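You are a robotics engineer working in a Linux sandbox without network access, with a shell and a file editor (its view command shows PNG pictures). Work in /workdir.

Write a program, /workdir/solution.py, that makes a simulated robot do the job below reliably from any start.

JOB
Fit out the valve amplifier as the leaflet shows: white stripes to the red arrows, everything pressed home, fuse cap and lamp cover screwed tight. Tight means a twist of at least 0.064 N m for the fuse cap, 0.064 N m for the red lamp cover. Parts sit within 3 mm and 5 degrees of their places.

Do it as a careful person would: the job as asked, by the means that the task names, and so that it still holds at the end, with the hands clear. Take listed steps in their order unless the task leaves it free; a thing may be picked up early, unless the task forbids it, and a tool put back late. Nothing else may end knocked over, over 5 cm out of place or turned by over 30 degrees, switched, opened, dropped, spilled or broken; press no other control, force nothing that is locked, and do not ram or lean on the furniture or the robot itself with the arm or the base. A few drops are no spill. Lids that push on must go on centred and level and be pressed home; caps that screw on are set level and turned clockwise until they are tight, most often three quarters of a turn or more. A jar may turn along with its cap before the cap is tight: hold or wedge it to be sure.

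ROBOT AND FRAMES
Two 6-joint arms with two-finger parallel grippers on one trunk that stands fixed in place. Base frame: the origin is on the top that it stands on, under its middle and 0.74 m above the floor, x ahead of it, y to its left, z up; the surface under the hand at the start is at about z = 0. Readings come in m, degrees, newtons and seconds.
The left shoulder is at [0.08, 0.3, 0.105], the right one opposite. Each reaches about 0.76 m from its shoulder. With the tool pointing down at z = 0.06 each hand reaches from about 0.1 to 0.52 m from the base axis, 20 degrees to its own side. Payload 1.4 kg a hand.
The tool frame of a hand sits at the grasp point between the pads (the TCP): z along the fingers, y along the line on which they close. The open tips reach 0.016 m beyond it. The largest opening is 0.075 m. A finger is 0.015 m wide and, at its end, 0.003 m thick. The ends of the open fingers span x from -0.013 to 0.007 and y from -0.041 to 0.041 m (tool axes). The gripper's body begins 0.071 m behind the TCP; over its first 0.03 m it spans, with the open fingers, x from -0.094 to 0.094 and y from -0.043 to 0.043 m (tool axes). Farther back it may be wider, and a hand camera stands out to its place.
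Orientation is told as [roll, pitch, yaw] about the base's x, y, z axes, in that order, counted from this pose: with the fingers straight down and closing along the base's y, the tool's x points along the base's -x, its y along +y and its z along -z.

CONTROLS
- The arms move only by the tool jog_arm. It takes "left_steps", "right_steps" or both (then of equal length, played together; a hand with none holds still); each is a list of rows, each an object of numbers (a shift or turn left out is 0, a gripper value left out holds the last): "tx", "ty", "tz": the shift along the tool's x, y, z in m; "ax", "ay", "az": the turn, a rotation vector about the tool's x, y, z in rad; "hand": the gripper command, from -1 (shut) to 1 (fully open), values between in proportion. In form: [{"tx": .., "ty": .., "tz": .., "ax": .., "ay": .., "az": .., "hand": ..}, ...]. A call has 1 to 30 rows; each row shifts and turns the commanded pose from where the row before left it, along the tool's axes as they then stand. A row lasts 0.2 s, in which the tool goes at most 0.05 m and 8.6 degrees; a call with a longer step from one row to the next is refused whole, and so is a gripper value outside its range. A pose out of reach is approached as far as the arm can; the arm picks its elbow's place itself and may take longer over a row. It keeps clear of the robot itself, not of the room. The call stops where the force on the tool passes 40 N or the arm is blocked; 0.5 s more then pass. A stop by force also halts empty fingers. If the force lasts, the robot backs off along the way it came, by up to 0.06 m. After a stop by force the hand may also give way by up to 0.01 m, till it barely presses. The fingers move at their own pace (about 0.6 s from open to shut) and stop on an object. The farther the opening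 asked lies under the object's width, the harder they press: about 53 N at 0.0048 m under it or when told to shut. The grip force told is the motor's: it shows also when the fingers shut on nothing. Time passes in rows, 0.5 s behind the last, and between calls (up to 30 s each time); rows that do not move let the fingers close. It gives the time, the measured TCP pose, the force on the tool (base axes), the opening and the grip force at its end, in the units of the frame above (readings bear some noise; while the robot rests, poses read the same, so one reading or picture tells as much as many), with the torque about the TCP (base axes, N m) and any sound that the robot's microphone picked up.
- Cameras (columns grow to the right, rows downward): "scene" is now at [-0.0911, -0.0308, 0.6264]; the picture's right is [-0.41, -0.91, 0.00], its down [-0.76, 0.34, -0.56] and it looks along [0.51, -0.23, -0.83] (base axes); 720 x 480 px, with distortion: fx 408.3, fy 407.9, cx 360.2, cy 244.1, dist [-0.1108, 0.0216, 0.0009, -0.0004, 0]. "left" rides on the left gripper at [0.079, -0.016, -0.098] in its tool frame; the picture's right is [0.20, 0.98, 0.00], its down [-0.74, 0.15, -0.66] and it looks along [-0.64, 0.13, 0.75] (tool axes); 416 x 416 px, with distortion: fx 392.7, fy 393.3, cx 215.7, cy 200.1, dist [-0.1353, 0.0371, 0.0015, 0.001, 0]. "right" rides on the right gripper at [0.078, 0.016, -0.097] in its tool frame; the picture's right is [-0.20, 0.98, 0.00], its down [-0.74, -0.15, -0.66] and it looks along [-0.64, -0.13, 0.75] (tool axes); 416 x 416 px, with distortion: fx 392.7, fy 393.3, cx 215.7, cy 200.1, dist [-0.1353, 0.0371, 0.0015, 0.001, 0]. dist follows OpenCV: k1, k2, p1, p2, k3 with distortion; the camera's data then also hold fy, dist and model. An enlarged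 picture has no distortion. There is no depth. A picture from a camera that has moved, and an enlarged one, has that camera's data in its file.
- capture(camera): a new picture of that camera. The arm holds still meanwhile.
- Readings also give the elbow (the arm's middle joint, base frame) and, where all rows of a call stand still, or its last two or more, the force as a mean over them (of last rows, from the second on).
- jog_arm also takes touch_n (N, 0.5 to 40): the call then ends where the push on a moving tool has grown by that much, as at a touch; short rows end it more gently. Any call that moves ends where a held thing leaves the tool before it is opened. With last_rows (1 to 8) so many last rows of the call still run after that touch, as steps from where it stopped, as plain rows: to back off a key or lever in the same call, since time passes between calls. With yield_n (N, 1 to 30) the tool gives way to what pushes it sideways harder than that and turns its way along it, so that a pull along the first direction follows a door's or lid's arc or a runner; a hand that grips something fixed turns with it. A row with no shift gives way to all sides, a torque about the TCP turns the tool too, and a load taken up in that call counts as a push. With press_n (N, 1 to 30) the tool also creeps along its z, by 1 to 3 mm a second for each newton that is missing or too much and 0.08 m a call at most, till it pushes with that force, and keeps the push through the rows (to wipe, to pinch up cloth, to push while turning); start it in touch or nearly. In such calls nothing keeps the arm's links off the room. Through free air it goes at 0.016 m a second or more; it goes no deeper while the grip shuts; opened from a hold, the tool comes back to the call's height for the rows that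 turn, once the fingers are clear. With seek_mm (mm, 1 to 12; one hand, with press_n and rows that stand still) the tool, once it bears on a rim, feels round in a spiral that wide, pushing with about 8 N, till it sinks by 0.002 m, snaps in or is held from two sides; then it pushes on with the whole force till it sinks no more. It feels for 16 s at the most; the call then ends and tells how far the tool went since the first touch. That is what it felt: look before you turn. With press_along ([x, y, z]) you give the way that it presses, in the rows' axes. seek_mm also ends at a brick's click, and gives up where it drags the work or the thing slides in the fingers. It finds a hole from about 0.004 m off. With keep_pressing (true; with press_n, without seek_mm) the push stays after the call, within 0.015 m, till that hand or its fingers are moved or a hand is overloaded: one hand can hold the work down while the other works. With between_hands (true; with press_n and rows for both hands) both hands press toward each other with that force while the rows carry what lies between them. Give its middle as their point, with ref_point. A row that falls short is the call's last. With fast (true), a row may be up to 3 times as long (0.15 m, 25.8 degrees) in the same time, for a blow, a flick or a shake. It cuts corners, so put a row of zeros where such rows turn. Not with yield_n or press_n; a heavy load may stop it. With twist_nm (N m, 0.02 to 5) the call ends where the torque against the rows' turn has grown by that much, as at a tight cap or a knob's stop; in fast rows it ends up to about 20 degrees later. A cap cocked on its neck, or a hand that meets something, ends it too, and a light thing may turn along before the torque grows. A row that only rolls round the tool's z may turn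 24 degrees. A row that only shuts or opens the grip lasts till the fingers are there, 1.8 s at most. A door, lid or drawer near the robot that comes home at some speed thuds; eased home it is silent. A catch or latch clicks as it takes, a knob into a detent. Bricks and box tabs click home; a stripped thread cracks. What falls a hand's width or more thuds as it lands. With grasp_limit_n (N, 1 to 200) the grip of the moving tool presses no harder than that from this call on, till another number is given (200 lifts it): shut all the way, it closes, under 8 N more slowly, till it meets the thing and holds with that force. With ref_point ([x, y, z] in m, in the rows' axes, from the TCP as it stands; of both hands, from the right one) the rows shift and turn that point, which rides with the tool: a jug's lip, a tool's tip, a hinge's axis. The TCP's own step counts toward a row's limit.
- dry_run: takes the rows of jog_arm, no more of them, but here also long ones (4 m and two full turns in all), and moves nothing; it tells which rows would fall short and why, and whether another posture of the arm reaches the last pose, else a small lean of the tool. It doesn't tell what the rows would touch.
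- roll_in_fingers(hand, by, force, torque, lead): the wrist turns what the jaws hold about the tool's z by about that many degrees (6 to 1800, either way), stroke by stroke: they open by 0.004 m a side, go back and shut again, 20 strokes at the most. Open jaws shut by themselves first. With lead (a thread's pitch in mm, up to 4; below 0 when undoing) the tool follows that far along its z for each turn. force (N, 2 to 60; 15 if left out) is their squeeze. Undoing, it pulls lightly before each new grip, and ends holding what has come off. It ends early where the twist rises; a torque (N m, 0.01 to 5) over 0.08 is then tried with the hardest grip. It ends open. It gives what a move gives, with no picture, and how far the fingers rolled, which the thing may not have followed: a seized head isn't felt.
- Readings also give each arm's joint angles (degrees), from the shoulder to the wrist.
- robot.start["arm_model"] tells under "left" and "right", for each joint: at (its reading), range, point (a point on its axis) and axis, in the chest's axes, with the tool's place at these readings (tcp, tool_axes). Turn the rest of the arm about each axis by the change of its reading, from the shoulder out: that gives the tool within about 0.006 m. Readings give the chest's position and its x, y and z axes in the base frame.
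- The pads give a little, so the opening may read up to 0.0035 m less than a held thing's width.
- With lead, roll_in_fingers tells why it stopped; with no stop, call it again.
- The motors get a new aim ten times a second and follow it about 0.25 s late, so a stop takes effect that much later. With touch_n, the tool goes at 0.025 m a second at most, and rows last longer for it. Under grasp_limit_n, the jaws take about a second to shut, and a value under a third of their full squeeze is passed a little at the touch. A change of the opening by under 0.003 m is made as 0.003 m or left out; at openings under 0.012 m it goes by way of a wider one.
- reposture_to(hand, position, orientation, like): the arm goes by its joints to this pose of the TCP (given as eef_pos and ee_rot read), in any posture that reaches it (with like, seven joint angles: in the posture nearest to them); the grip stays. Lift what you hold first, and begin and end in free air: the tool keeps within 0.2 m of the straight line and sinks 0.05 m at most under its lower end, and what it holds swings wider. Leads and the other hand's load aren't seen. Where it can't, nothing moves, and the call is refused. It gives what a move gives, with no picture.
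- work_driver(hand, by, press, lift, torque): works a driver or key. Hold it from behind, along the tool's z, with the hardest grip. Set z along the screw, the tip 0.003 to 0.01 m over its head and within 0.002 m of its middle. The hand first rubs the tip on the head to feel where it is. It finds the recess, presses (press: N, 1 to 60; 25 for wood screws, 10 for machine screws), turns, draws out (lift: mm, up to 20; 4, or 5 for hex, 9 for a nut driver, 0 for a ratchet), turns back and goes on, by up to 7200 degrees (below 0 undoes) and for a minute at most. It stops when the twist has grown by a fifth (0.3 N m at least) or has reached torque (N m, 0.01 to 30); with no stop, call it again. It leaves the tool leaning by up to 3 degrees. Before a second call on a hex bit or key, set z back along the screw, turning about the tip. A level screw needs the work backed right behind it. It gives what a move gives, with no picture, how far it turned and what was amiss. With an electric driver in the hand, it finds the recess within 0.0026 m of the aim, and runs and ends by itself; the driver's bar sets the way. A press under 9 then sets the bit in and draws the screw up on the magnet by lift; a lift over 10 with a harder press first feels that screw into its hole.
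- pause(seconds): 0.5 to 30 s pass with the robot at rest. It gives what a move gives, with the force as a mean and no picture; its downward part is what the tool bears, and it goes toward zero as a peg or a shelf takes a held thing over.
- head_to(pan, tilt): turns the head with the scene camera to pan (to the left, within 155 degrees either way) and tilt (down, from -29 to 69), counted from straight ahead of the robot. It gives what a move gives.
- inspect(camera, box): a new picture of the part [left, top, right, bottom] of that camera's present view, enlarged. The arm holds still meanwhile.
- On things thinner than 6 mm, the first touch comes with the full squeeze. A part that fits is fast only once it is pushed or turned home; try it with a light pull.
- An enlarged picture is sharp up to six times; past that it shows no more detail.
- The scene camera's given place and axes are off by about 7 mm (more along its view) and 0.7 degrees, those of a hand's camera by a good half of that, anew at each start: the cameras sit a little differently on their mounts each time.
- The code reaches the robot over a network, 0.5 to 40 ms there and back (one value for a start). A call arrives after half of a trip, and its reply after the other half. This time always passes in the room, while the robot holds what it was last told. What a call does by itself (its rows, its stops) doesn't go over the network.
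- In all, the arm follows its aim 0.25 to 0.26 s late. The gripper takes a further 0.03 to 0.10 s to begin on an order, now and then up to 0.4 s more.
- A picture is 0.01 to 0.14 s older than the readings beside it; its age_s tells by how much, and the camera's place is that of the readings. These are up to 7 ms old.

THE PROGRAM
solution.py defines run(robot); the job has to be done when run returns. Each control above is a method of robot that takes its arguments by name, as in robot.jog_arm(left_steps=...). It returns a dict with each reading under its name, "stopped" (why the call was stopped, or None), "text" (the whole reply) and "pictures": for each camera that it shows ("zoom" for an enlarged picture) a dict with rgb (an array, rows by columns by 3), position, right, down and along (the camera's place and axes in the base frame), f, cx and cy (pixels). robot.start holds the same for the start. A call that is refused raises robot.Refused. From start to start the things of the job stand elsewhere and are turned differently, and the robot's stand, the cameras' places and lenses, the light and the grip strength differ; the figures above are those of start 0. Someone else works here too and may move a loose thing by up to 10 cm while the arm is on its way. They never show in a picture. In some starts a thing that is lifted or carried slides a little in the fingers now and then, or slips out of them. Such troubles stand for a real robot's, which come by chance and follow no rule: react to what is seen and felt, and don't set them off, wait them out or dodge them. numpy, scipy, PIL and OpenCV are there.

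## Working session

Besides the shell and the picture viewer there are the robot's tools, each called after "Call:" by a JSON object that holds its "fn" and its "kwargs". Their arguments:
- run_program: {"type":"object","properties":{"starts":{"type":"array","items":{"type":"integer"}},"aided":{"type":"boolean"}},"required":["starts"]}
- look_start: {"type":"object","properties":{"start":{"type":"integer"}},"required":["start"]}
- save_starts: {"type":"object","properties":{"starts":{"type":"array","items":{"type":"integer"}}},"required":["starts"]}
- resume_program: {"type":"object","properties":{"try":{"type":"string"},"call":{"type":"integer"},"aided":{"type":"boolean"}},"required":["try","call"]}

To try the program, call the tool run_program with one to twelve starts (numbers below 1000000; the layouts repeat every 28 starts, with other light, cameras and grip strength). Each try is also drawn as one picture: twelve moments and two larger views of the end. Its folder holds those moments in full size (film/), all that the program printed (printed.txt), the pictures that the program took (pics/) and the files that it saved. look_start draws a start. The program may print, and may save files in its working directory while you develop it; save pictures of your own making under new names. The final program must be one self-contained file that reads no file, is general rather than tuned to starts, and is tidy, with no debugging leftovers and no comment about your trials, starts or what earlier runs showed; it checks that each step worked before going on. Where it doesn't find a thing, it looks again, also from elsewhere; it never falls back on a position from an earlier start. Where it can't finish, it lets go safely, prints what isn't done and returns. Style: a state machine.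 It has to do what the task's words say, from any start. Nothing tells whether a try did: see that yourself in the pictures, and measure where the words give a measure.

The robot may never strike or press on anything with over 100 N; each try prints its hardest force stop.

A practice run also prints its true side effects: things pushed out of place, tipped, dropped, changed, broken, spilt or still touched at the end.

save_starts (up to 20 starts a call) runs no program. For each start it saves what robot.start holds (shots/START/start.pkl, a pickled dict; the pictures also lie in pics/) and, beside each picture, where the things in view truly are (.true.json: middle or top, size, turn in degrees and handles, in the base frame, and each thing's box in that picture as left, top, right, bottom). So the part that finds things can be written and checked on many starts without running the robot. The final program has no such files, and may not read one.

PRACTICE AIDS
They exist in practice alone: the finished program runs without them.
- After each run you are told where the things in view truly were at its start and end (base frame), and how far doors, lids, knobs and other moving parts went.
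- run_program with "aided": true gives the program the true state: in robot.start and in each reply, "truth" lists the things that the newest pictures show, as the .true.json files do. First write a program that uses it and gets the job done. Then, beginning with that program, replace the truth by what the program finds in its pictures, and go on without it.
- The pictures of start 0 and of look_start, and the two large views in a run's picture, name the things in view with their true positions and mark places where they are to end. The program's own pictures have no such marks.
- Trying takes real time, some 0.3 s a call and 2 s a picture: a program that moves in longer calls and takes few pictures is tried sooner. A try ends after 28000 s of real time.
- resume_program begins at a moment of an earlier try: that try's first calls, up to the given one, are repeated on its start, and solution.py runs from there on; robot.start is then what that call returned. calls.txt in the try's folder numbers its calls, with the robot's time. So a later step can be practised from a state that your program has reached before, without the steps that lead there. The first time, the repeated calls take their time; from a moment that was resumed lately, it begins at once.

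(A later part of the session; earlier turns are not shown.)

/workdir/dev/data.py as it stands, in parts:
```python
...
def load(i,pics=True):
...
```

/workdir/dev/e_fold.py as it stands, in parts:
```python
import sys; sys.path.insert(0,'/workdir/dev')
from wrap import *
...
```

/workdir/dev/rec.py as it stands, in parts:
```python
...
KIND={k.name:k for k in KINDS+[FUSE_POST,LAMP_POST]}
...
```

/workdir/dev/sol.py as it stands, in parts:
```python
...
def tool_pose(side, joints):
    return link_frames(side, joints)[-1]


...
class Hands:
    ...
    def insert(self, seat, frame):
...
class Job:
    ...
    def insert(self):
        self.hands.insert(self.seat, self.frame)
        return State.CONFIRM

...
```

View /tmp/a.png

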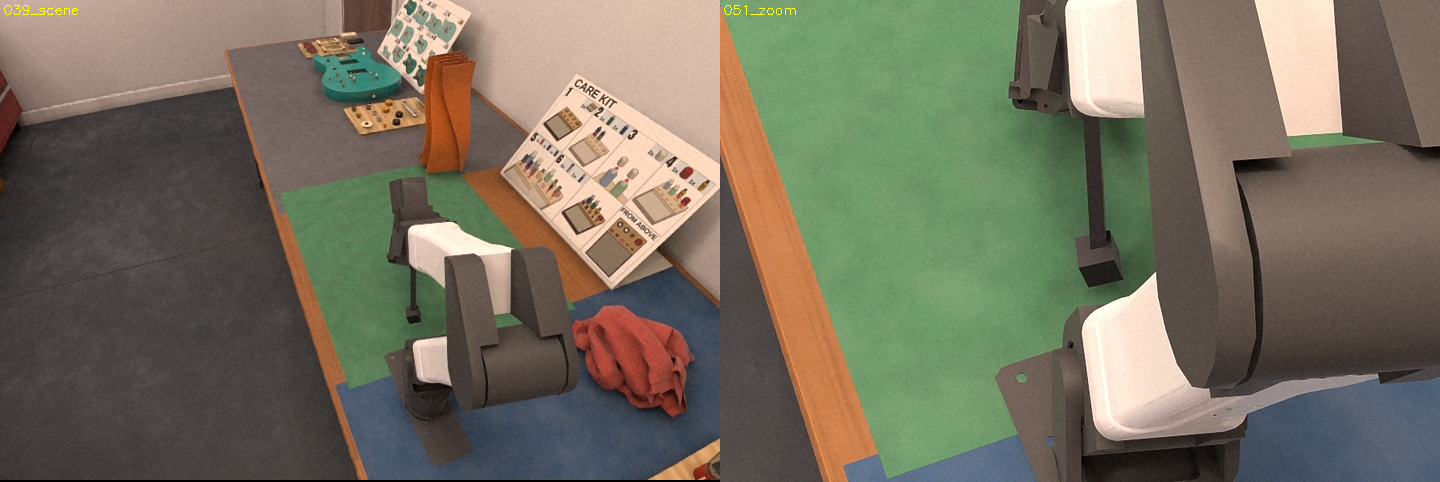

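```bash
cd /workdir/dev; cat > /tmp/w/a3.py <<'E'
import sys; sys.path.insert(0,'/workdir/dev')
from rec import *
np.set_printoptions(precision=1,suppress=True,linewidth=200)
n=0
for f in sorted(glob.glob('/workdir/runs/02[4-8]*/m/*.pkl')):
    d=pickle.load(open(f,'rb'))
    if d['tag']!='hand' or d['truth'] is None or d.get('level') is not None: continue
    n+=1; k=KIND[d['kind']]; side=d['pic']['camera']; T=tool_pose(side,d['joints'][side]); R=T[:3,:3]
    a,b=d['prior'],d['frame']; ma,mb=(x[:3,3]+x[:3,2]*k.length/2 for x in (a,b)); c,yaw,tilt=d['truth']
    rot=np.cross(a[:3,2],b[:3,2])@R/DEG; sh=(mb-ma)@R*1000
    if np.linalg.norm(rot)>4 or np.linalg.norm(sh)>3.5:
        ta,tb=(np.arccos(x[2,2])/DEG for x in (a,b))
        print(f.split('/')[3].replace('start','')+'#'+f[-7:-4],d['kind'][:9].ljust(9),'sh',sh,'rot',rot,'tilt %.0f>%.0f true %s'%(ta,tb,tilt),'err %.1f>%.1f'%(np.linalg.norm(ma-c)*1000,np.linalg.norm(mb-c)*1000),'g',(-UP@R).round(1),'ax',(b[:3,2]@R).round(1))
print(n)
E
python3 /tmp/w/a3.py
```

```text
024_2#062 blue capa sh [-0.8 -0.2  4.2] rot [ 0.  -3.3 -0. ] tilt 1>2 true 2 err 5.8>2.2 g [0.8 0.  0.6] ax [-0.8 -0.  -0.6]
024_21#023 cream kno sh [ 1.6  0.6 -0.4] rot [-0.4  5.4  0.9] tilt 101>96 true 96 err 2.5>2.4 g [-0.3 -0.   1. ] ax [0.9 0.  0.3]
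024_21#027 cream kno sh [ 1.4 -0.2 -0. ] rot [ 0.7  4.2 -1.4] tilt 100>96 true 96 err 3.1>2.3 g [-0.3 -0.   1. ] ax [ 0.9 -0.   0.4]
024_9#004 short val sh [10.2  0.2 -3.2] rot [-1.5 13.2 -2.4] tilt 1>13 true 1 err 2.3>10.2 g [-0.7  0.   0.7] ax [ 0.6 -0.1 -0.8]
024_9#064 short val sh [ 2.9 -1.1 -4.2] rot [ 0.  -0.4  0.1] tilt 1>1 true 17 err 9.3>11.6 g [-0.6  0.2  0.8] ax [ 0.6 -0.2 -0.8]
024_9#095 short val sh [  4.2  -0.4 -10.2] rot [-1.1 -2.3 -0.2] tilt 1>3 true 18 err 11.6>11.0 g [-0.6  0.2  0.8] ax [ 0.6 -0.2 -0.8]
025_0#019 tall valv sh [ 1.4  0.5 -3.2] rot [-0.5 -2.1  0.7] tilt 91>88 true 90 err 3.9>6.0 g [-0.6  0.   0.8] ax [-0.8 -0.  -0.6]
025_0#040 blue capa sh [ 3.   1.  -2.3] rot [-0.   0.7 -0. ] tilt 88>87 true 89 err 3.0>6.6 g [ 0.6 -0.   0.8] ax [ 0.8 -0.  -0.6]
025_0#158 red lamp  sh [-0.1  0.4  1.1] rot [ 0.2 -6.3  0.7] tilt 102>96 true 96 err 3.3>2.3 g [ 0.  -0.3  1. ] ax [-1.  -0.   0.1]
025_1#012 tall valv sh [2.7 0.3 4.5] rot [0.  8.8 0. ] tilt 1>8 true 1 err 2.4>7.4 g [-0.7  0.   0.7] ax [ 0.6  0.  -0.8]
025_1#040 rectifier sh [ 1.  -0.1 -3.5] rot [ 0.1 -0.8 -0. ] tilt 1>2 true 0 err 1.9>5.3 g [0.2 0.  1. ] ax [-0.1  0.  -1. ]
025_1#149 valve shi sh [ 2.2  0.  -6.1] rot [ 0.3 -2.1 -0.3] tilt 3>1 true 1 err 2.9>5.9 g [ 0.6 -0.   0.8] ax [-0.6  0.  -0.8]
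025_18#060 blue capa sh [ 4.1 -0.3 -2.4] rot [-0.   1.2 -0. ] tilt 88>87 true 89 err 3.2>7.4 g [0.6 0.  0.8] ax [ 0.8 -0.  -0.7]
025_18#085 blue capa sh [ 2.   0.1 -2.9] rot [ 0.8 -2.1 -0. ] tilt 1>3 true 2 err 1.2>3.5 g [-0.  0.  1.] ax [ 0.  0. -1.]
025_18#103 short val sh [ 9.2 -1.1 -2.5] rot [ 0.  17.7  0. ] tilt 1>17 true 1 err 4.4>12.5 g [-0.8  0.   0.6] ax [ 0.6  0.  -0.8]
026_18#022 short val sh [-0.9 -0.5 -1.6] rot [-0.   4.3  1. ] tilt 93>89 true 91 err 2.1>3.2 g [ 0.  -0.3  1. ] ax [ 1.   0.  -0.1]
026_21#028 cream kno sh [-0.7 -0.5  1.9] rot [-0.1 -5.5  0.1] tilt 101>95 true 96 err 7.5>7.3 g [-0.6 -0.   0.8] ax [-0.8 -0.  -0.6]
026_4#026 red lamp  sh [-1.  -0.7 -7.6] rot [ 0.5 25.8  1. ] tilt 0>27 true 8 err 5.2>11.2 g [-0.7 -0.   0.7] ax [ 0.4  0.  -0.9]
026_4#027 red lamp  sh [ 3.5  0.6 -3.5] rot [-0.5 -3.6 -0.3] tilt 0>3 true 19 err 11.6>16.1 g [-0.4 -0.   0.9] ax [ 0.4  0.  -0.9]
026_4#030 red lamp  sh [-0.2  1.4  2.7] rot [-3.3 -3.5 -1.4] tilt 1>5 true 8 err 13.1>10.8 g [-0.4 -0.   0.9] ax [ 0.5 -0.1 -0.9]
026_4#034 red lamp  sh [-3.7  0.7  2.6] rot [ 1.1 10.1  0.6] tilt 0>11 true 1 err 11.1>7.5 g [-0.5  0.   0.9] ax [ 0.3  0.  -0.9]
026_9#003 tall valv sh [ 4.3 -0.1 -5. ] rot [-0.   2.7  0.3] tilt 90>88 true 90 err 8.6>14.5 g [0. 0. 1.] ax [ 1.  0. -0.]
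027_16#004 red lamp  sh [-1.8  0.4  1.8] rot [-0.4 -6.8 -1.5] tilt 102>95 true 95 err 3.3>3.5 g [0.1 0.  1. ] ax [-1.   0.   0.1]
027_16#014 red lamp  sh [-1.6  0.2  0.9] rot [-0.2 -7.5 -0.9] tilt 101>94 true 94 err 1.5>1.1 g [ 0.1 -0.   1. ] ax [-1.   0.   0.1]
027_16#018 red lamp  sh [-1.3  0.3  3. ] rot [ 0.1 -6.2 -0.2] tilt 101>95 true 94 err 4.2>1.9 g [-0.7  0.   0.8] ax [-0.8  0.  -0.6]
027_27#008 red lamp  sh [ 1.5  0.  -2.6] rot [-0.   5.1 -0. ] tilt 102>96 true 94 err 2.0>3.1 g [0.7 0.  0.7] ax [ 0.8 -0.  -0.6]
028_3#169 pilot bul sh [ 0.5  0.1 -2.3] rot [ 1.  -7.2 -0.6] tilt 1>9 true 0 err 3.7>1.6 g [ 0.6 -0.   0.8] ax [-0.4  0.  -0.9]
028_3#188 red lamp  sh [ 0.3 -0.6 -2.3] rot [0.  5.6 0. ] tilt 1>5 true 8 err 1.7>0.8 g [-0.8 -0.   0.6] ax [ 0.8  0.  -0.7]
028_5#170 white fus sh [-0.2 -1.   3.4] rot [ 0.1 -8.5 -0.1] tilt 0>9 true 0 err 1.8>4.3 g [ 0.2 -0.   1. ] ax [-0.  0. -1.]
028_5#180 white fus sh [-0.   0.5 -2.6] rot [-1.3  7.3  0.2] tilt 3>8 true 9 err 4.4>1.9 g [-0.  0.  1.] ax [-0.1  0.  -1. ]
028_5#196 red lamp  sh [0.9 0.  0.1] rot [ 0.3 12.  -0.8] tilt 102>90 true 95 err 4.0>3.8 g [-0.1 -0.   1. ] ax [ 1.  -0.   0.1]
028_5#197 red lamp  sh [ 3.2  0.  -4.1] rot [ 0.  12.9  1.7] tilt 102>89 true 108 err 2.7>5.5 g [0.1 0.  1. ] ax [ 1.   0.  -0.1]
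028_5#202 red lamp  sh [-0.1 -0.2  1.2] rot [ 0.2  5.6 -0.8] tilt 101>96 true 94 err 3.2>3.1 g [-0.1 -0.   1. ] ax [ 1.  -0.   0.2]
028_5#203 red lamp  sh [ 2.2  0.4 -3.1] rot [-0.1 16.7  2. ] tilt 102>85 true 101 err 2.3>5.1 g [0. 0. 1.] ax [ 1.   0.  -0.1]
028_5#208 red lamp  sh [-1.4  0.3  1.9] rot [-0.   7.6  0.1] tilt 101>94 true 94 err 4.1>2.9 g [-0.1 -0.   1. ] ax [1.  0.  0.1]
028_5#209 red lamp  sh [ 2.9  0.  -3.5] rot [-0.2 15.3  1.5] tilt 102>87 true 102 err 1.6>4.6 g [0.1 0.  1. ] ax [ 1.   0.  -0.1]
028_6#007 red lamp  sh [-1.3 -0.2  4. ] rot [0.9 0.  0.4] tilt 100>99 true 93 err 5.7>1.9 g [-0.2 -0.2  0.9] ax [ 0.1 -1.  -0.1]
028_6#102 short val sh [ 1.6  0.  -3.3] rot [-0.7  3.7  1.2] tilt 90>94 true 93 err 2.2>4.5 g [-0.5 -0.   0.9] ax [-0.9 -0.  -0.4]
028_6#115 short val sh [ 1.5  0.1 -2.3] rot [-0.8  3.9  1.4] tilt 92>95 true 94 err 3.4>4.8 g [-0.5  0.   0.8] ax [-0.9 -0.  -0.4]
028_6#120 short val sh [ 3.6  0.  -2. ] rot [-0.9  4.   1.5] tilt 92>96 true 93 err 1.8>5.4 g [-0.5  0.   0.9] ax [-0.9 -0.  -0.4]
028_6#125 short val sh [ 1.2 -0.4 -2.1] rot [-0.4  4.3  0.7] tilt 92>96 true 94 err 3.0>4.6 g [-0.5 -0.   0.8] ax [-0.9 -0.  -0.4]
028_6#133 short val sh [ 2.   0.2 -2. ] rot [-1.2  4.6  2.1] tilt 92>96 true 94 err 2.5>4.1 g [-0.5 -0.   0.8] ax [-0.9 -0.  -0.4]
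028_6#153 valve shi sh [ 0.6 -0.1  4.1] rot [ 0.1 -1.1 -0. ] tilt 0>1 true 1 err 4.2>0.7 g [ 0.3 -0.   1. ] ax [-0.3  0.  -1. ]
028_6#201 red lamp  sh [-0.9  0.3  1.4] rot [ 0.2  8.3 -0.6] tilt 101>93 true 94 err 4.0>3.4 g [-0.1 -0.   1. ] ax [ 1.  -0.   0.1]
028_6#202 red lamp  sh [ 1.5  0.4 -3.5] rot [-0.3 13.8  3.9] tilt 102>88 true 103 err 3.8>7.1 g [ 0.1 -0.   1. ] ax [ 1.   0.1 -0.1]
028_6#211 red lamp  sh [ 1.6  0.6 -4.9] rot [0.  8.6 0. ] tilt 102>93 true 96 err 4.8>9.8 g [ 0.7 -0.   0.7] ax [ 0.7 -0.  -0.7]
028_7#025 blue capa sh [-0.4  2.8  3. ] rot [-2.1 -1.4  2.9] tilt 90>89 true 90 err 5.8>8.1 g [-0.6  0.1  0.8] ax [-0.8 -0.1 -0.6]
028_7#086 short val sh [-0.  -1.   0.6] rot [ 0.4  3.5 -2.6] tilt 91>88 true 91 err 1.9>1.5 g [-0.1 -0.2  1. ] ax [ 1.  -0.   0.1]
028_7#090 short val sh [ 0.8  0.2 -3.4] rot [-0.6 -0.5  1.1] tilt 91>91 true 91 err 3.4>6.7 g [-0.5  0.   0.8] ax [-0.9 -0.  -0.5]
028_7#100 valve shi sh [ 2.8 -0.1  0.7] rot [-0.   5.8 -0. ] tilt 0>5 true 1 err 6.9>8.5 g [-0.7 -0.   0.7] ax [ 0.6 -0.  -0.8]
911
```

```bash
cd /workdir/dev; cat > /tmp/w/a4.py <<'E'
import sys; sys.path.insert(0,'/workdir/dev')
from rec import *
np.set_printoptions(precision=1,suppress=True,linewidth=200)
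last=None
for f in sorted(glob.glob('/workdir/runs/02[3-8]*/m/*.pkl')):
    d=pickle.load(open(f,'rb'))
    if d['tag']!='hand' or d['truth'] is None: last=None; continue
    k=KIND[d['kind']]; side=d['pic']['camera']; T=tool_pose(side,d['joints'][side]); R=T[:3,:3]
    a,b=d['prior'],d['frame']; ma,mb=(x[:3,3]+x[:3,2]*k.length/2 for x in (a,b)); c,yaw,tilt=d['truth']
    e0,e1=(c-ma)@R*1000,(c-mb)@R*1000; sh=(mb-ma)@R*1000
    if last is not None and np.linalg.norm(e0)>np.linalg.norm(last)+2.5 and np.linalg.norm(e0)>4.5 and np.linalg.norm(e1)<np.linalg.norm(e0)-1.5:
        ta,tb=(np.arccos(x[2,2])/DEG for x in (a,b))
        print(f.split('/')[3].replace('start','')+'#'+f[-7:-4],d['kind'][:9].ljust(9),'prev',last,'now',e0,'sh',sh,'tilt %.0f>%.0f true %s'%(ta,tb,tilt),'g',(-UP@R).round(1),'w %.1f'%(d['width'][side]*1000))
    last=e1
E
python3 /tmp/w/a4.py; grep -h "slipped\|left the tool" ../runs/02*/log.txt | cut -c1-150 | head
```

```text
025_1#037 rectifier prev [-0.1  0.1  0.6] now [ 2.5  0.8 -4.2] sh [ 2.2 -0.3 -6. ] tilt 2>5 true 4 g [0.9 0.  0.5] w 28.6
025_9#076 blue capa prev [-3.5 -0.5  5.8] now [ 8.4 -0.1 13.2] sh [8.1 0.  9.5] tilt 1>15 true 14 g [-0.8  0.   0.7] w 28.0
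 319    ! jog_arm stopped in row 3 (right hand): the held thing left the tool; the commanded pose is now the measured one
 320 TROUBLE in recover : the right arm did not get through its move: stopped in row 3 (right hand): the held thing left the tool; the commanded pose 
 405    ! jog_arm stopped in row 6 (left hand): the held thing left the tool; the commanded pose is now the measured one
 405 TROUBLE in carry : the left arm did not get through its move: stopped in row 6 (left hand): the held thing left the tool; the commanded pose is n
 370    ! jog_arm stopped in row 18 (right hand): the held thing left the tool; the commanded pose is now the measured one
 370 TROUBLE in fasten : the right arm did not get through its move: stopped in row 18 (right hand): the held thing left the tool; the commanded pose 
 461    ! jog_arm stopped in row 18 (right hand): the held thing left the tool; the commanded pose is now the measured one
 461 TROUBLE in fasten : the right arm did not get through its move: stopped in row 18 (right hand): the held thing left the tool; the commanded pose 
 584    ! jog_arm stopped in row 3 (left hand): the held thing left the tool; the commanded pose is now the measured one
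 584 TROUBLE in set_down : the left arm has stopped: stopped in row 3 (left hand): the held thing left the tool; the commanded pose is now the measure
```

```bash
cd /workdir; wc -l src/*.py; cat build.sh; cat dev/w_all.py; cat src/90_job.py
```

```text
   198 src/10_geometry.py
   347 src/20_calibration.py
   239 src/30_rig.py
   249 src/40_space.py
   351 src/50_parts.py
   403 src/60_vision.py
   207 src/65_edges.py
   363 src/70_plan.py
   340 src/80_eyes.py
   311 src/85_hands.py
   302 src/90_job.py
  3310 total
#!/bin/bash
# build.sh            -> pure solution.py ;  build.sh dev/xxx.py -> dev wrapper as solution.py
cd /workdir; cat src/*.py > dev/sol.py
if [ -n "$1" ]; then cp $1 solution.py; else cp dev/sol.py solution.py; fi
import sys; sys.path.insert(0,'/workdir/dev')
from wrap import *
def run(robot):
    sol.MOST_SETBACKS=20; LIMIT[0]=2200
    go(harness(robot))


# ----------------------------------------------------------------------------
# The job
# ----------------------------------------------------------------------------

MOST_SETBACKS, MOST_SETBACKS_OF_SEAT, MOST_LEGS = 60, 12, 110
MOST_STRIPE_ERROR = 4 * DEG


class State(enum.Enum):
    """Each state is worked by the job's method of that name, which returns the next state."""

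    PREPARE = "prepare"
    SURVEY = "survey"
    SEARCH = "search"
    CHOOSE = "choose"
    APPROACH = "approach"
    GRASP = "grasp"
    CARRY = "carry"
    SET_DOWN = "set_down"
    INSERT = "insert"
    CONFIRM = "confirm"
    PRESS = "press"
    SCREW = "screw"
    RECOVER = "recover"
    FINISH = "finish"
    DONE = "done"


class Job:
    def __init__(self, robot):
        self.rig, self.seats = Rig(robot), leaflet_seats()
        self.bench = self.arms = self.eyes = self.hands = None
        self.seat = self.part = self.plan = self.pick = self.place = self.frame = self.goal = None
        self.may_seat = self.calibrated = False
        self.failed_in = self.trouble = None
        self.setbacks = self.legs = self.rack_tries = self.seat_tries = 0

    def run(self):
        state = State.PREPARE
        while state is not State.DONE:
            try:
                state = getattr(self, state.value)()
            except Trouble as trouble:
                print(f"{state.value}: {trouble}")
                self.setbacks += 1
                if state is not State.RECOVER:
                    self.failed_in, self.trouble = state, trouble
                state = State.RECOVER if self.setbacks < MOST_SETBACKS else State.FINISH

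    def future_solids(self, seats):
        return [solid for seat in seats if not seat.done for solid in Part(seat.kind, seat.frame(self.bench.chassis)).solids()]

    def plan_for(self, part, seat):
        return Plan(self.rig.calibration, self.bench, part, [seat], self.future_solids(self.seats))

    # Getting to know the bench

    def prepare(self):
        rig = self.rig
        place = find_chassis(rig.lenses["scene"])
        for y in (0.0, -0.3, 0.3):
            place = place or find_chassis(rig.turn_head(np.array([0.35, y, 0.0])))
        if place is None:
            print("The chassis is nowhere to be seen.")
            return State.FINISH
        rig.calibration.place_chassis(*place)
        self.bench = Bench(rig.calibration.chassis)
        self.arms = Arms(rig, self.bench)
        self.eyes = Eyes(rig, self.bench, self.arms)
        self.hands = Hands(rig, self.bench, self.arms, self.eyes)
        self.arms.park_both()
        self.eyes.calibrate()
        self.calibrated = True
        return State.SURVEY

    def survey(self):
        self.arms.park_both()
        self.eyes.survey()
        return State.SEARCH

    def search(self):
        wanted = any(self.bench.missing(seat.kind) for seat in self.seats if not seat.done)
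        return State.SEARCH if wanted and self.eyes.search() else State.CHOOSE

    # Choosing what to do next

    def choose(self):
        open_seats = [seat for seat in self.seats if not seat.done]
        due = [seat for seat in open_seats if seat.step == open_seats[0].step and seat.setbacks < MOST_SETBACKS_OF_SEAT]
        if not due or self.legs > MOST_LEGS:
            return State.FINISH
        self.seat = min(due, key=lambda seat: (self.bench.part_in(seat) is None, seat.setbacks // 2))
        self.part = self.bench.part_in(self.seat)
        if self.part and self.part.fitted:
            return State.PRESS if self.seat.snaps else State.SCREW
        for part in self.bench.loose():
            if part.sure and not part.safe and self.gets_shut_in(part) and self.move_aside(part):
                return State.APPROACH
        parts = [self.part] if self.part else [part for part in self.bench.loose(self.seat.kind) if not part.seat]
        if not parts:
            self.seat.setbacks += 3
            return State.SURVEY
        choices = []
        for part in parts:
            plan = self.plan_for(part, self.seat)
            pick = plan.pick(True, self.rig)
            if pick and pick.cost < HOPELESS:
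                choices.append((pick.cost + part.setbacks + 5 * (not part.sure), plan, pick))
        if choices:
            _, self.plan, self.pick = min(choices, key=lambda choice: choice[0])
            self.part, self.may_seat = self.plan.part, True
            return State.APPROACH
        for thing in (self.seat, *parts):
            thing.setbacks += 1
        near = [(min(np.linalg.norm(other.middle - part.middle) for part in parts), other) for other in self.bench.loose()]
        for distance, other in sorted(near, key=lambda entry: entry[0]):
            if 0 < distance < 0.12 and self.move_aside(other):
                return State.APPROACH
        return State.CHOOSE

    def gets_shut_in(self, part):
        """Whether the parts that are fitted before this one would leave no good hold on it; it is asked only once."""
        own = [seat for seat in self.seats if seat.kind is part.kind and not seat.done]
        part.safe = True
        if not own:
            return False
        before = self.future_solids([seat for seat in self.seats if seat.step <= own[0].step and own != [seat]])
        if gaps(before, part.middle[None] + 0.05 * UP, 0.09, floor=False) > 0.05:
            return False
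        ways = Reaches(self.rig.calibration, self.bench.obstacles([part]) + before, part, [rest_of(part)[0]], grasps_of(part.kind), 0.3)
        return ways.cost.min(initial=np.inf) > 1.1

    def move_aside(self, part):
        """Plans to bring a part to a good rest before its turn; returns whether that can be done."""
        self.plan = self.plan_for(part, min((seat for seat in self.seats if seat.kind is part.kind), key=lambda seat: seat.done))
        self.part, self.may_seat = part, False
        self.pick = self.plan.pick(False, self.rig)
        return self.pick is not None and self.pick.cost < HOPELESS

    # One leg of a part's way

    def approach(self):
        """Looks at the part from just short of the hold, until the best hold is the one that the hand is at."""
        rig, arms, part = self.rig, self.arms, self.part
        self.legs += 1
        for looks in range(1, 8):
            self.goal = self.pick.side, joints_for(self.pick.side, self.pick.tool)
            hovers = part.examined and (part.oriented or part.kind is not SHIELD)
            if not hovers:
                self.eyes.examine(part)
                part.setbacks += part.kind is SHIELD and not part.oriented
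            else:
                hover = shifted(self.pick.tool, self.pick.way)
                arms.travel(self.pick.side, joints_for(self.pick.side, hover), self.pick.opening)
                self.eyes.check(part)
            self.pick = self.plan.pick(self.may_seat, rig, max(looks - 1, 1))
            if self.pick is None:
                raise Trouble(f"there is no hold on the {part.kind.name}")
            step = step_between(rig.tool(arms.side), shifted(self.pick.tool, self.pick.way))
            if hovers and self.pick.side == arms.side and np.linalg.norm(step[:3]) < 0.02 and np.linalg.norm(step[3:]) < 20 * DEG:
                return State.GRASP
        raise Trouble(f"no hold on the {part.kind.name} stays good")

    def grasp(self):
        self.hands.take(self.part, self.pick)
        self.hands.lift(self.part.depth)
        self.eyes.look_in_hand()
        self.rack_tries, self.seat_tries = 2, (2 if self.part.kind.stripe else 3) * self.may_seat
        return State.CARRY

    def carry(self):
        arms = self.arms
        puts = self.plan.puts(arms.side, self.pick.opening, arms.grip, self.seat_tries > 0, self.rack_tries > 0)
        for self.place, self.frame in itertools.islice(puts, 12):
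            self.goal = arms.side, joints_for(arms.side, self.frame @ inverse(arms.grip))
            for tool in self.hands.lookouts(self.place, self.frame):
                if arms.can_reach(joints_for(arms.side, tool)):
                    if isinstance(self.place, Hole):
                        self.eyes.look_at_rack(self.goal[1])
                        self.hands.make_sure_of_hold()
                    arms.travel(arms.side, joints_for(arms.side, tool))
                    return State.SET_DOWN if isinstance(self.place, Rest) else State.INSERT
        self.hands.put_back(self.pick)
        raise Trouble(f"there is no place for the {self.part.kind.name} as it was held")

    def set_down(self):
        self.hands.put_down(self.place, self.frame)
        return State.CHOOSE

    def insert(self):
        self.hands.insert(self.seat, self.frame)
        return State.CONFIRM

    # Making a part fast in its seat

    def confirm(self):
        """Sees whether the part sits as it should. One that is still to be pressed or screwed will be felt for."""
        part, seat, latched = self.part, self.seat, self.rig.latches() > 0
        self.goal, seen = None, self.eyes.find_seated(part)
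        if seen is None and part.kind in (FUSE, BULB):
            self.eyes.view(part)
            seen = self.eyes.find_seated(part)
            if seen is None:
                raise Mistaken(f"the {part.kind.name} does not show in its seat")
        if seen and seen.stripe_seen and not seat.redone:
            if abs(heading((inverse(seat.frame(self.bench.chassis)) @ seen.frame)[:3, 0])) > MOST_STRIPE_ERROR:
                part.frame, part.fitted, seat.redone = along_axis(UP, part.frame[:3, 3], seen.frame[:3, 0]), False, True
                raise Trouble(f"the stripe of the {part.kind.name} is off the arrow")
        part.fitted, seat.done = True, latched if seat.snaps else part.kind in (FUSE, BULB)
        return State.CHOOSE

    def hover_at(self, pick):
        """Brings the hand to just short of a hold on the seated part; returns how far that shows from where it was expected."""
        part = self.part
        if pick is None:
            raise Trouble(f"there is no room to make the {part.kind.name} fast")
        part.shunned.append((pick.side, joints_for(pick.side, pick.tool)))
        self.arms.travel(pick.side, joints_for(pick.side, shifted(pick.tool, pick.way)), pick.opening)
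        seen = self.eyes.find_seated(part)
        shift = (seen.middle - part.middle) * (1, 1, 0) if seen else 0 * UP
        pick.tool = shifted(pick.tool, shift)
        return shift

    def press(self):
        pick = pressing_hold(self.rig.calibration, self.bench, self.part)
        self.hover_at(pick)
        self.hands.press_on_top(self.part, pick)
        if self.rig.latches() < 1:
            self.part.fitted = False
            raise Trouble(f"the {self.part.kind.name} does not snap home")
        return State.CONFIRM

    def screw(self):
        pick, arc = turning_hold(self.rig.calibration, self.bench, self.part)
        shift = self.hover_at(pick)
        self.hands.screw_tight(self.part, pick, shifted(arc, shift))
        self.seat.done = True
        return State.CHOOSE

    # When something has not worked

    def recover(self):
        rig, arms, hands, part = self.rig, self.arms, self.hands, self.part
        for side in SIDES:
            rig.relax(side)
        if not self.calibrated:
            return State.PREPARE if self.setbacks < 3 else State.FINISH
        if self.failed_in in (State.SURVEY, State.SEARCH, State.CHOOSE):
            return State.CHOOSE
        if self.goal:
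            part.shunned.append(self.goal)
        part.setbacks += 1
        self.seat.setbacks += self.may_seat or part.seat is self.seat
        self.goal, mistaken = None, isinstance(self.trouble, Mistaken)
        if hands.holds() and self.failed_in is State.GRASP:
            part.handled, part.oriented = part.handled and not mistaken, part.oriented and not mistaken
            hands.put_back(self.pick)
        elif hands.holds():
            return self.carry_on()
        elif self.failed_in not in (State.APPROACH, State.CONFIRM):
            if arms.held or part.fitted and mistaken:
                self.eyes.give_up(part)
            arms.held = None
            rig.set_fingers(arms.side, max(hands.opening, rig.width(arms.side)))
            hands.back_off(part)
        elif self.failed_in is State.CONFIRM and mistaken:
            self.eyes.give_up(part)
        part.examined = part.seat is not None
        return State.SEARCH

    def carry_on(self):
        """Takes the held part off the place where it has failed, to try there anew or somewhere else."""
        failed_in, self.failed_in = self.failed_in, State.CARRY
        if failed_in in (State.SET_DOWN, State.INSERT):
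            self.rack_tries -= failed_in is State.SET_DOWN
            self.seat_tries -= failed_in is State.INSERT
            self.hands.lift(max(self.frame[2, 3] + self.place.lift - self.hands.foot()[2], 0.002))
            if failed_in is State.INSERT and self.part.kind is SHIELD and self.rig.latches() < 0:
                self.rig.heard, self.seat_tries = "", 0
                next(seat for seat in self.seats if seat.place == self.seat.place).done = False
        return State.CARRY

    def finish(self):
        try:
            if self.hands and self.hands.holds():
                self.seat_tries = self.rack_tries = 0
                self.carry()
                self.set_down()
            if self.arms:
                self.arms.park_both()
        except Trouble as trouble:
            print(f"finish: {trouble}")
        for seat in self.seats:
            if not seat.done:
                print(f"Not done: step {seat.step}, a {seat.kind.name}.")
        return State.DONE


def run(robot):
    Job(robot).run()
```

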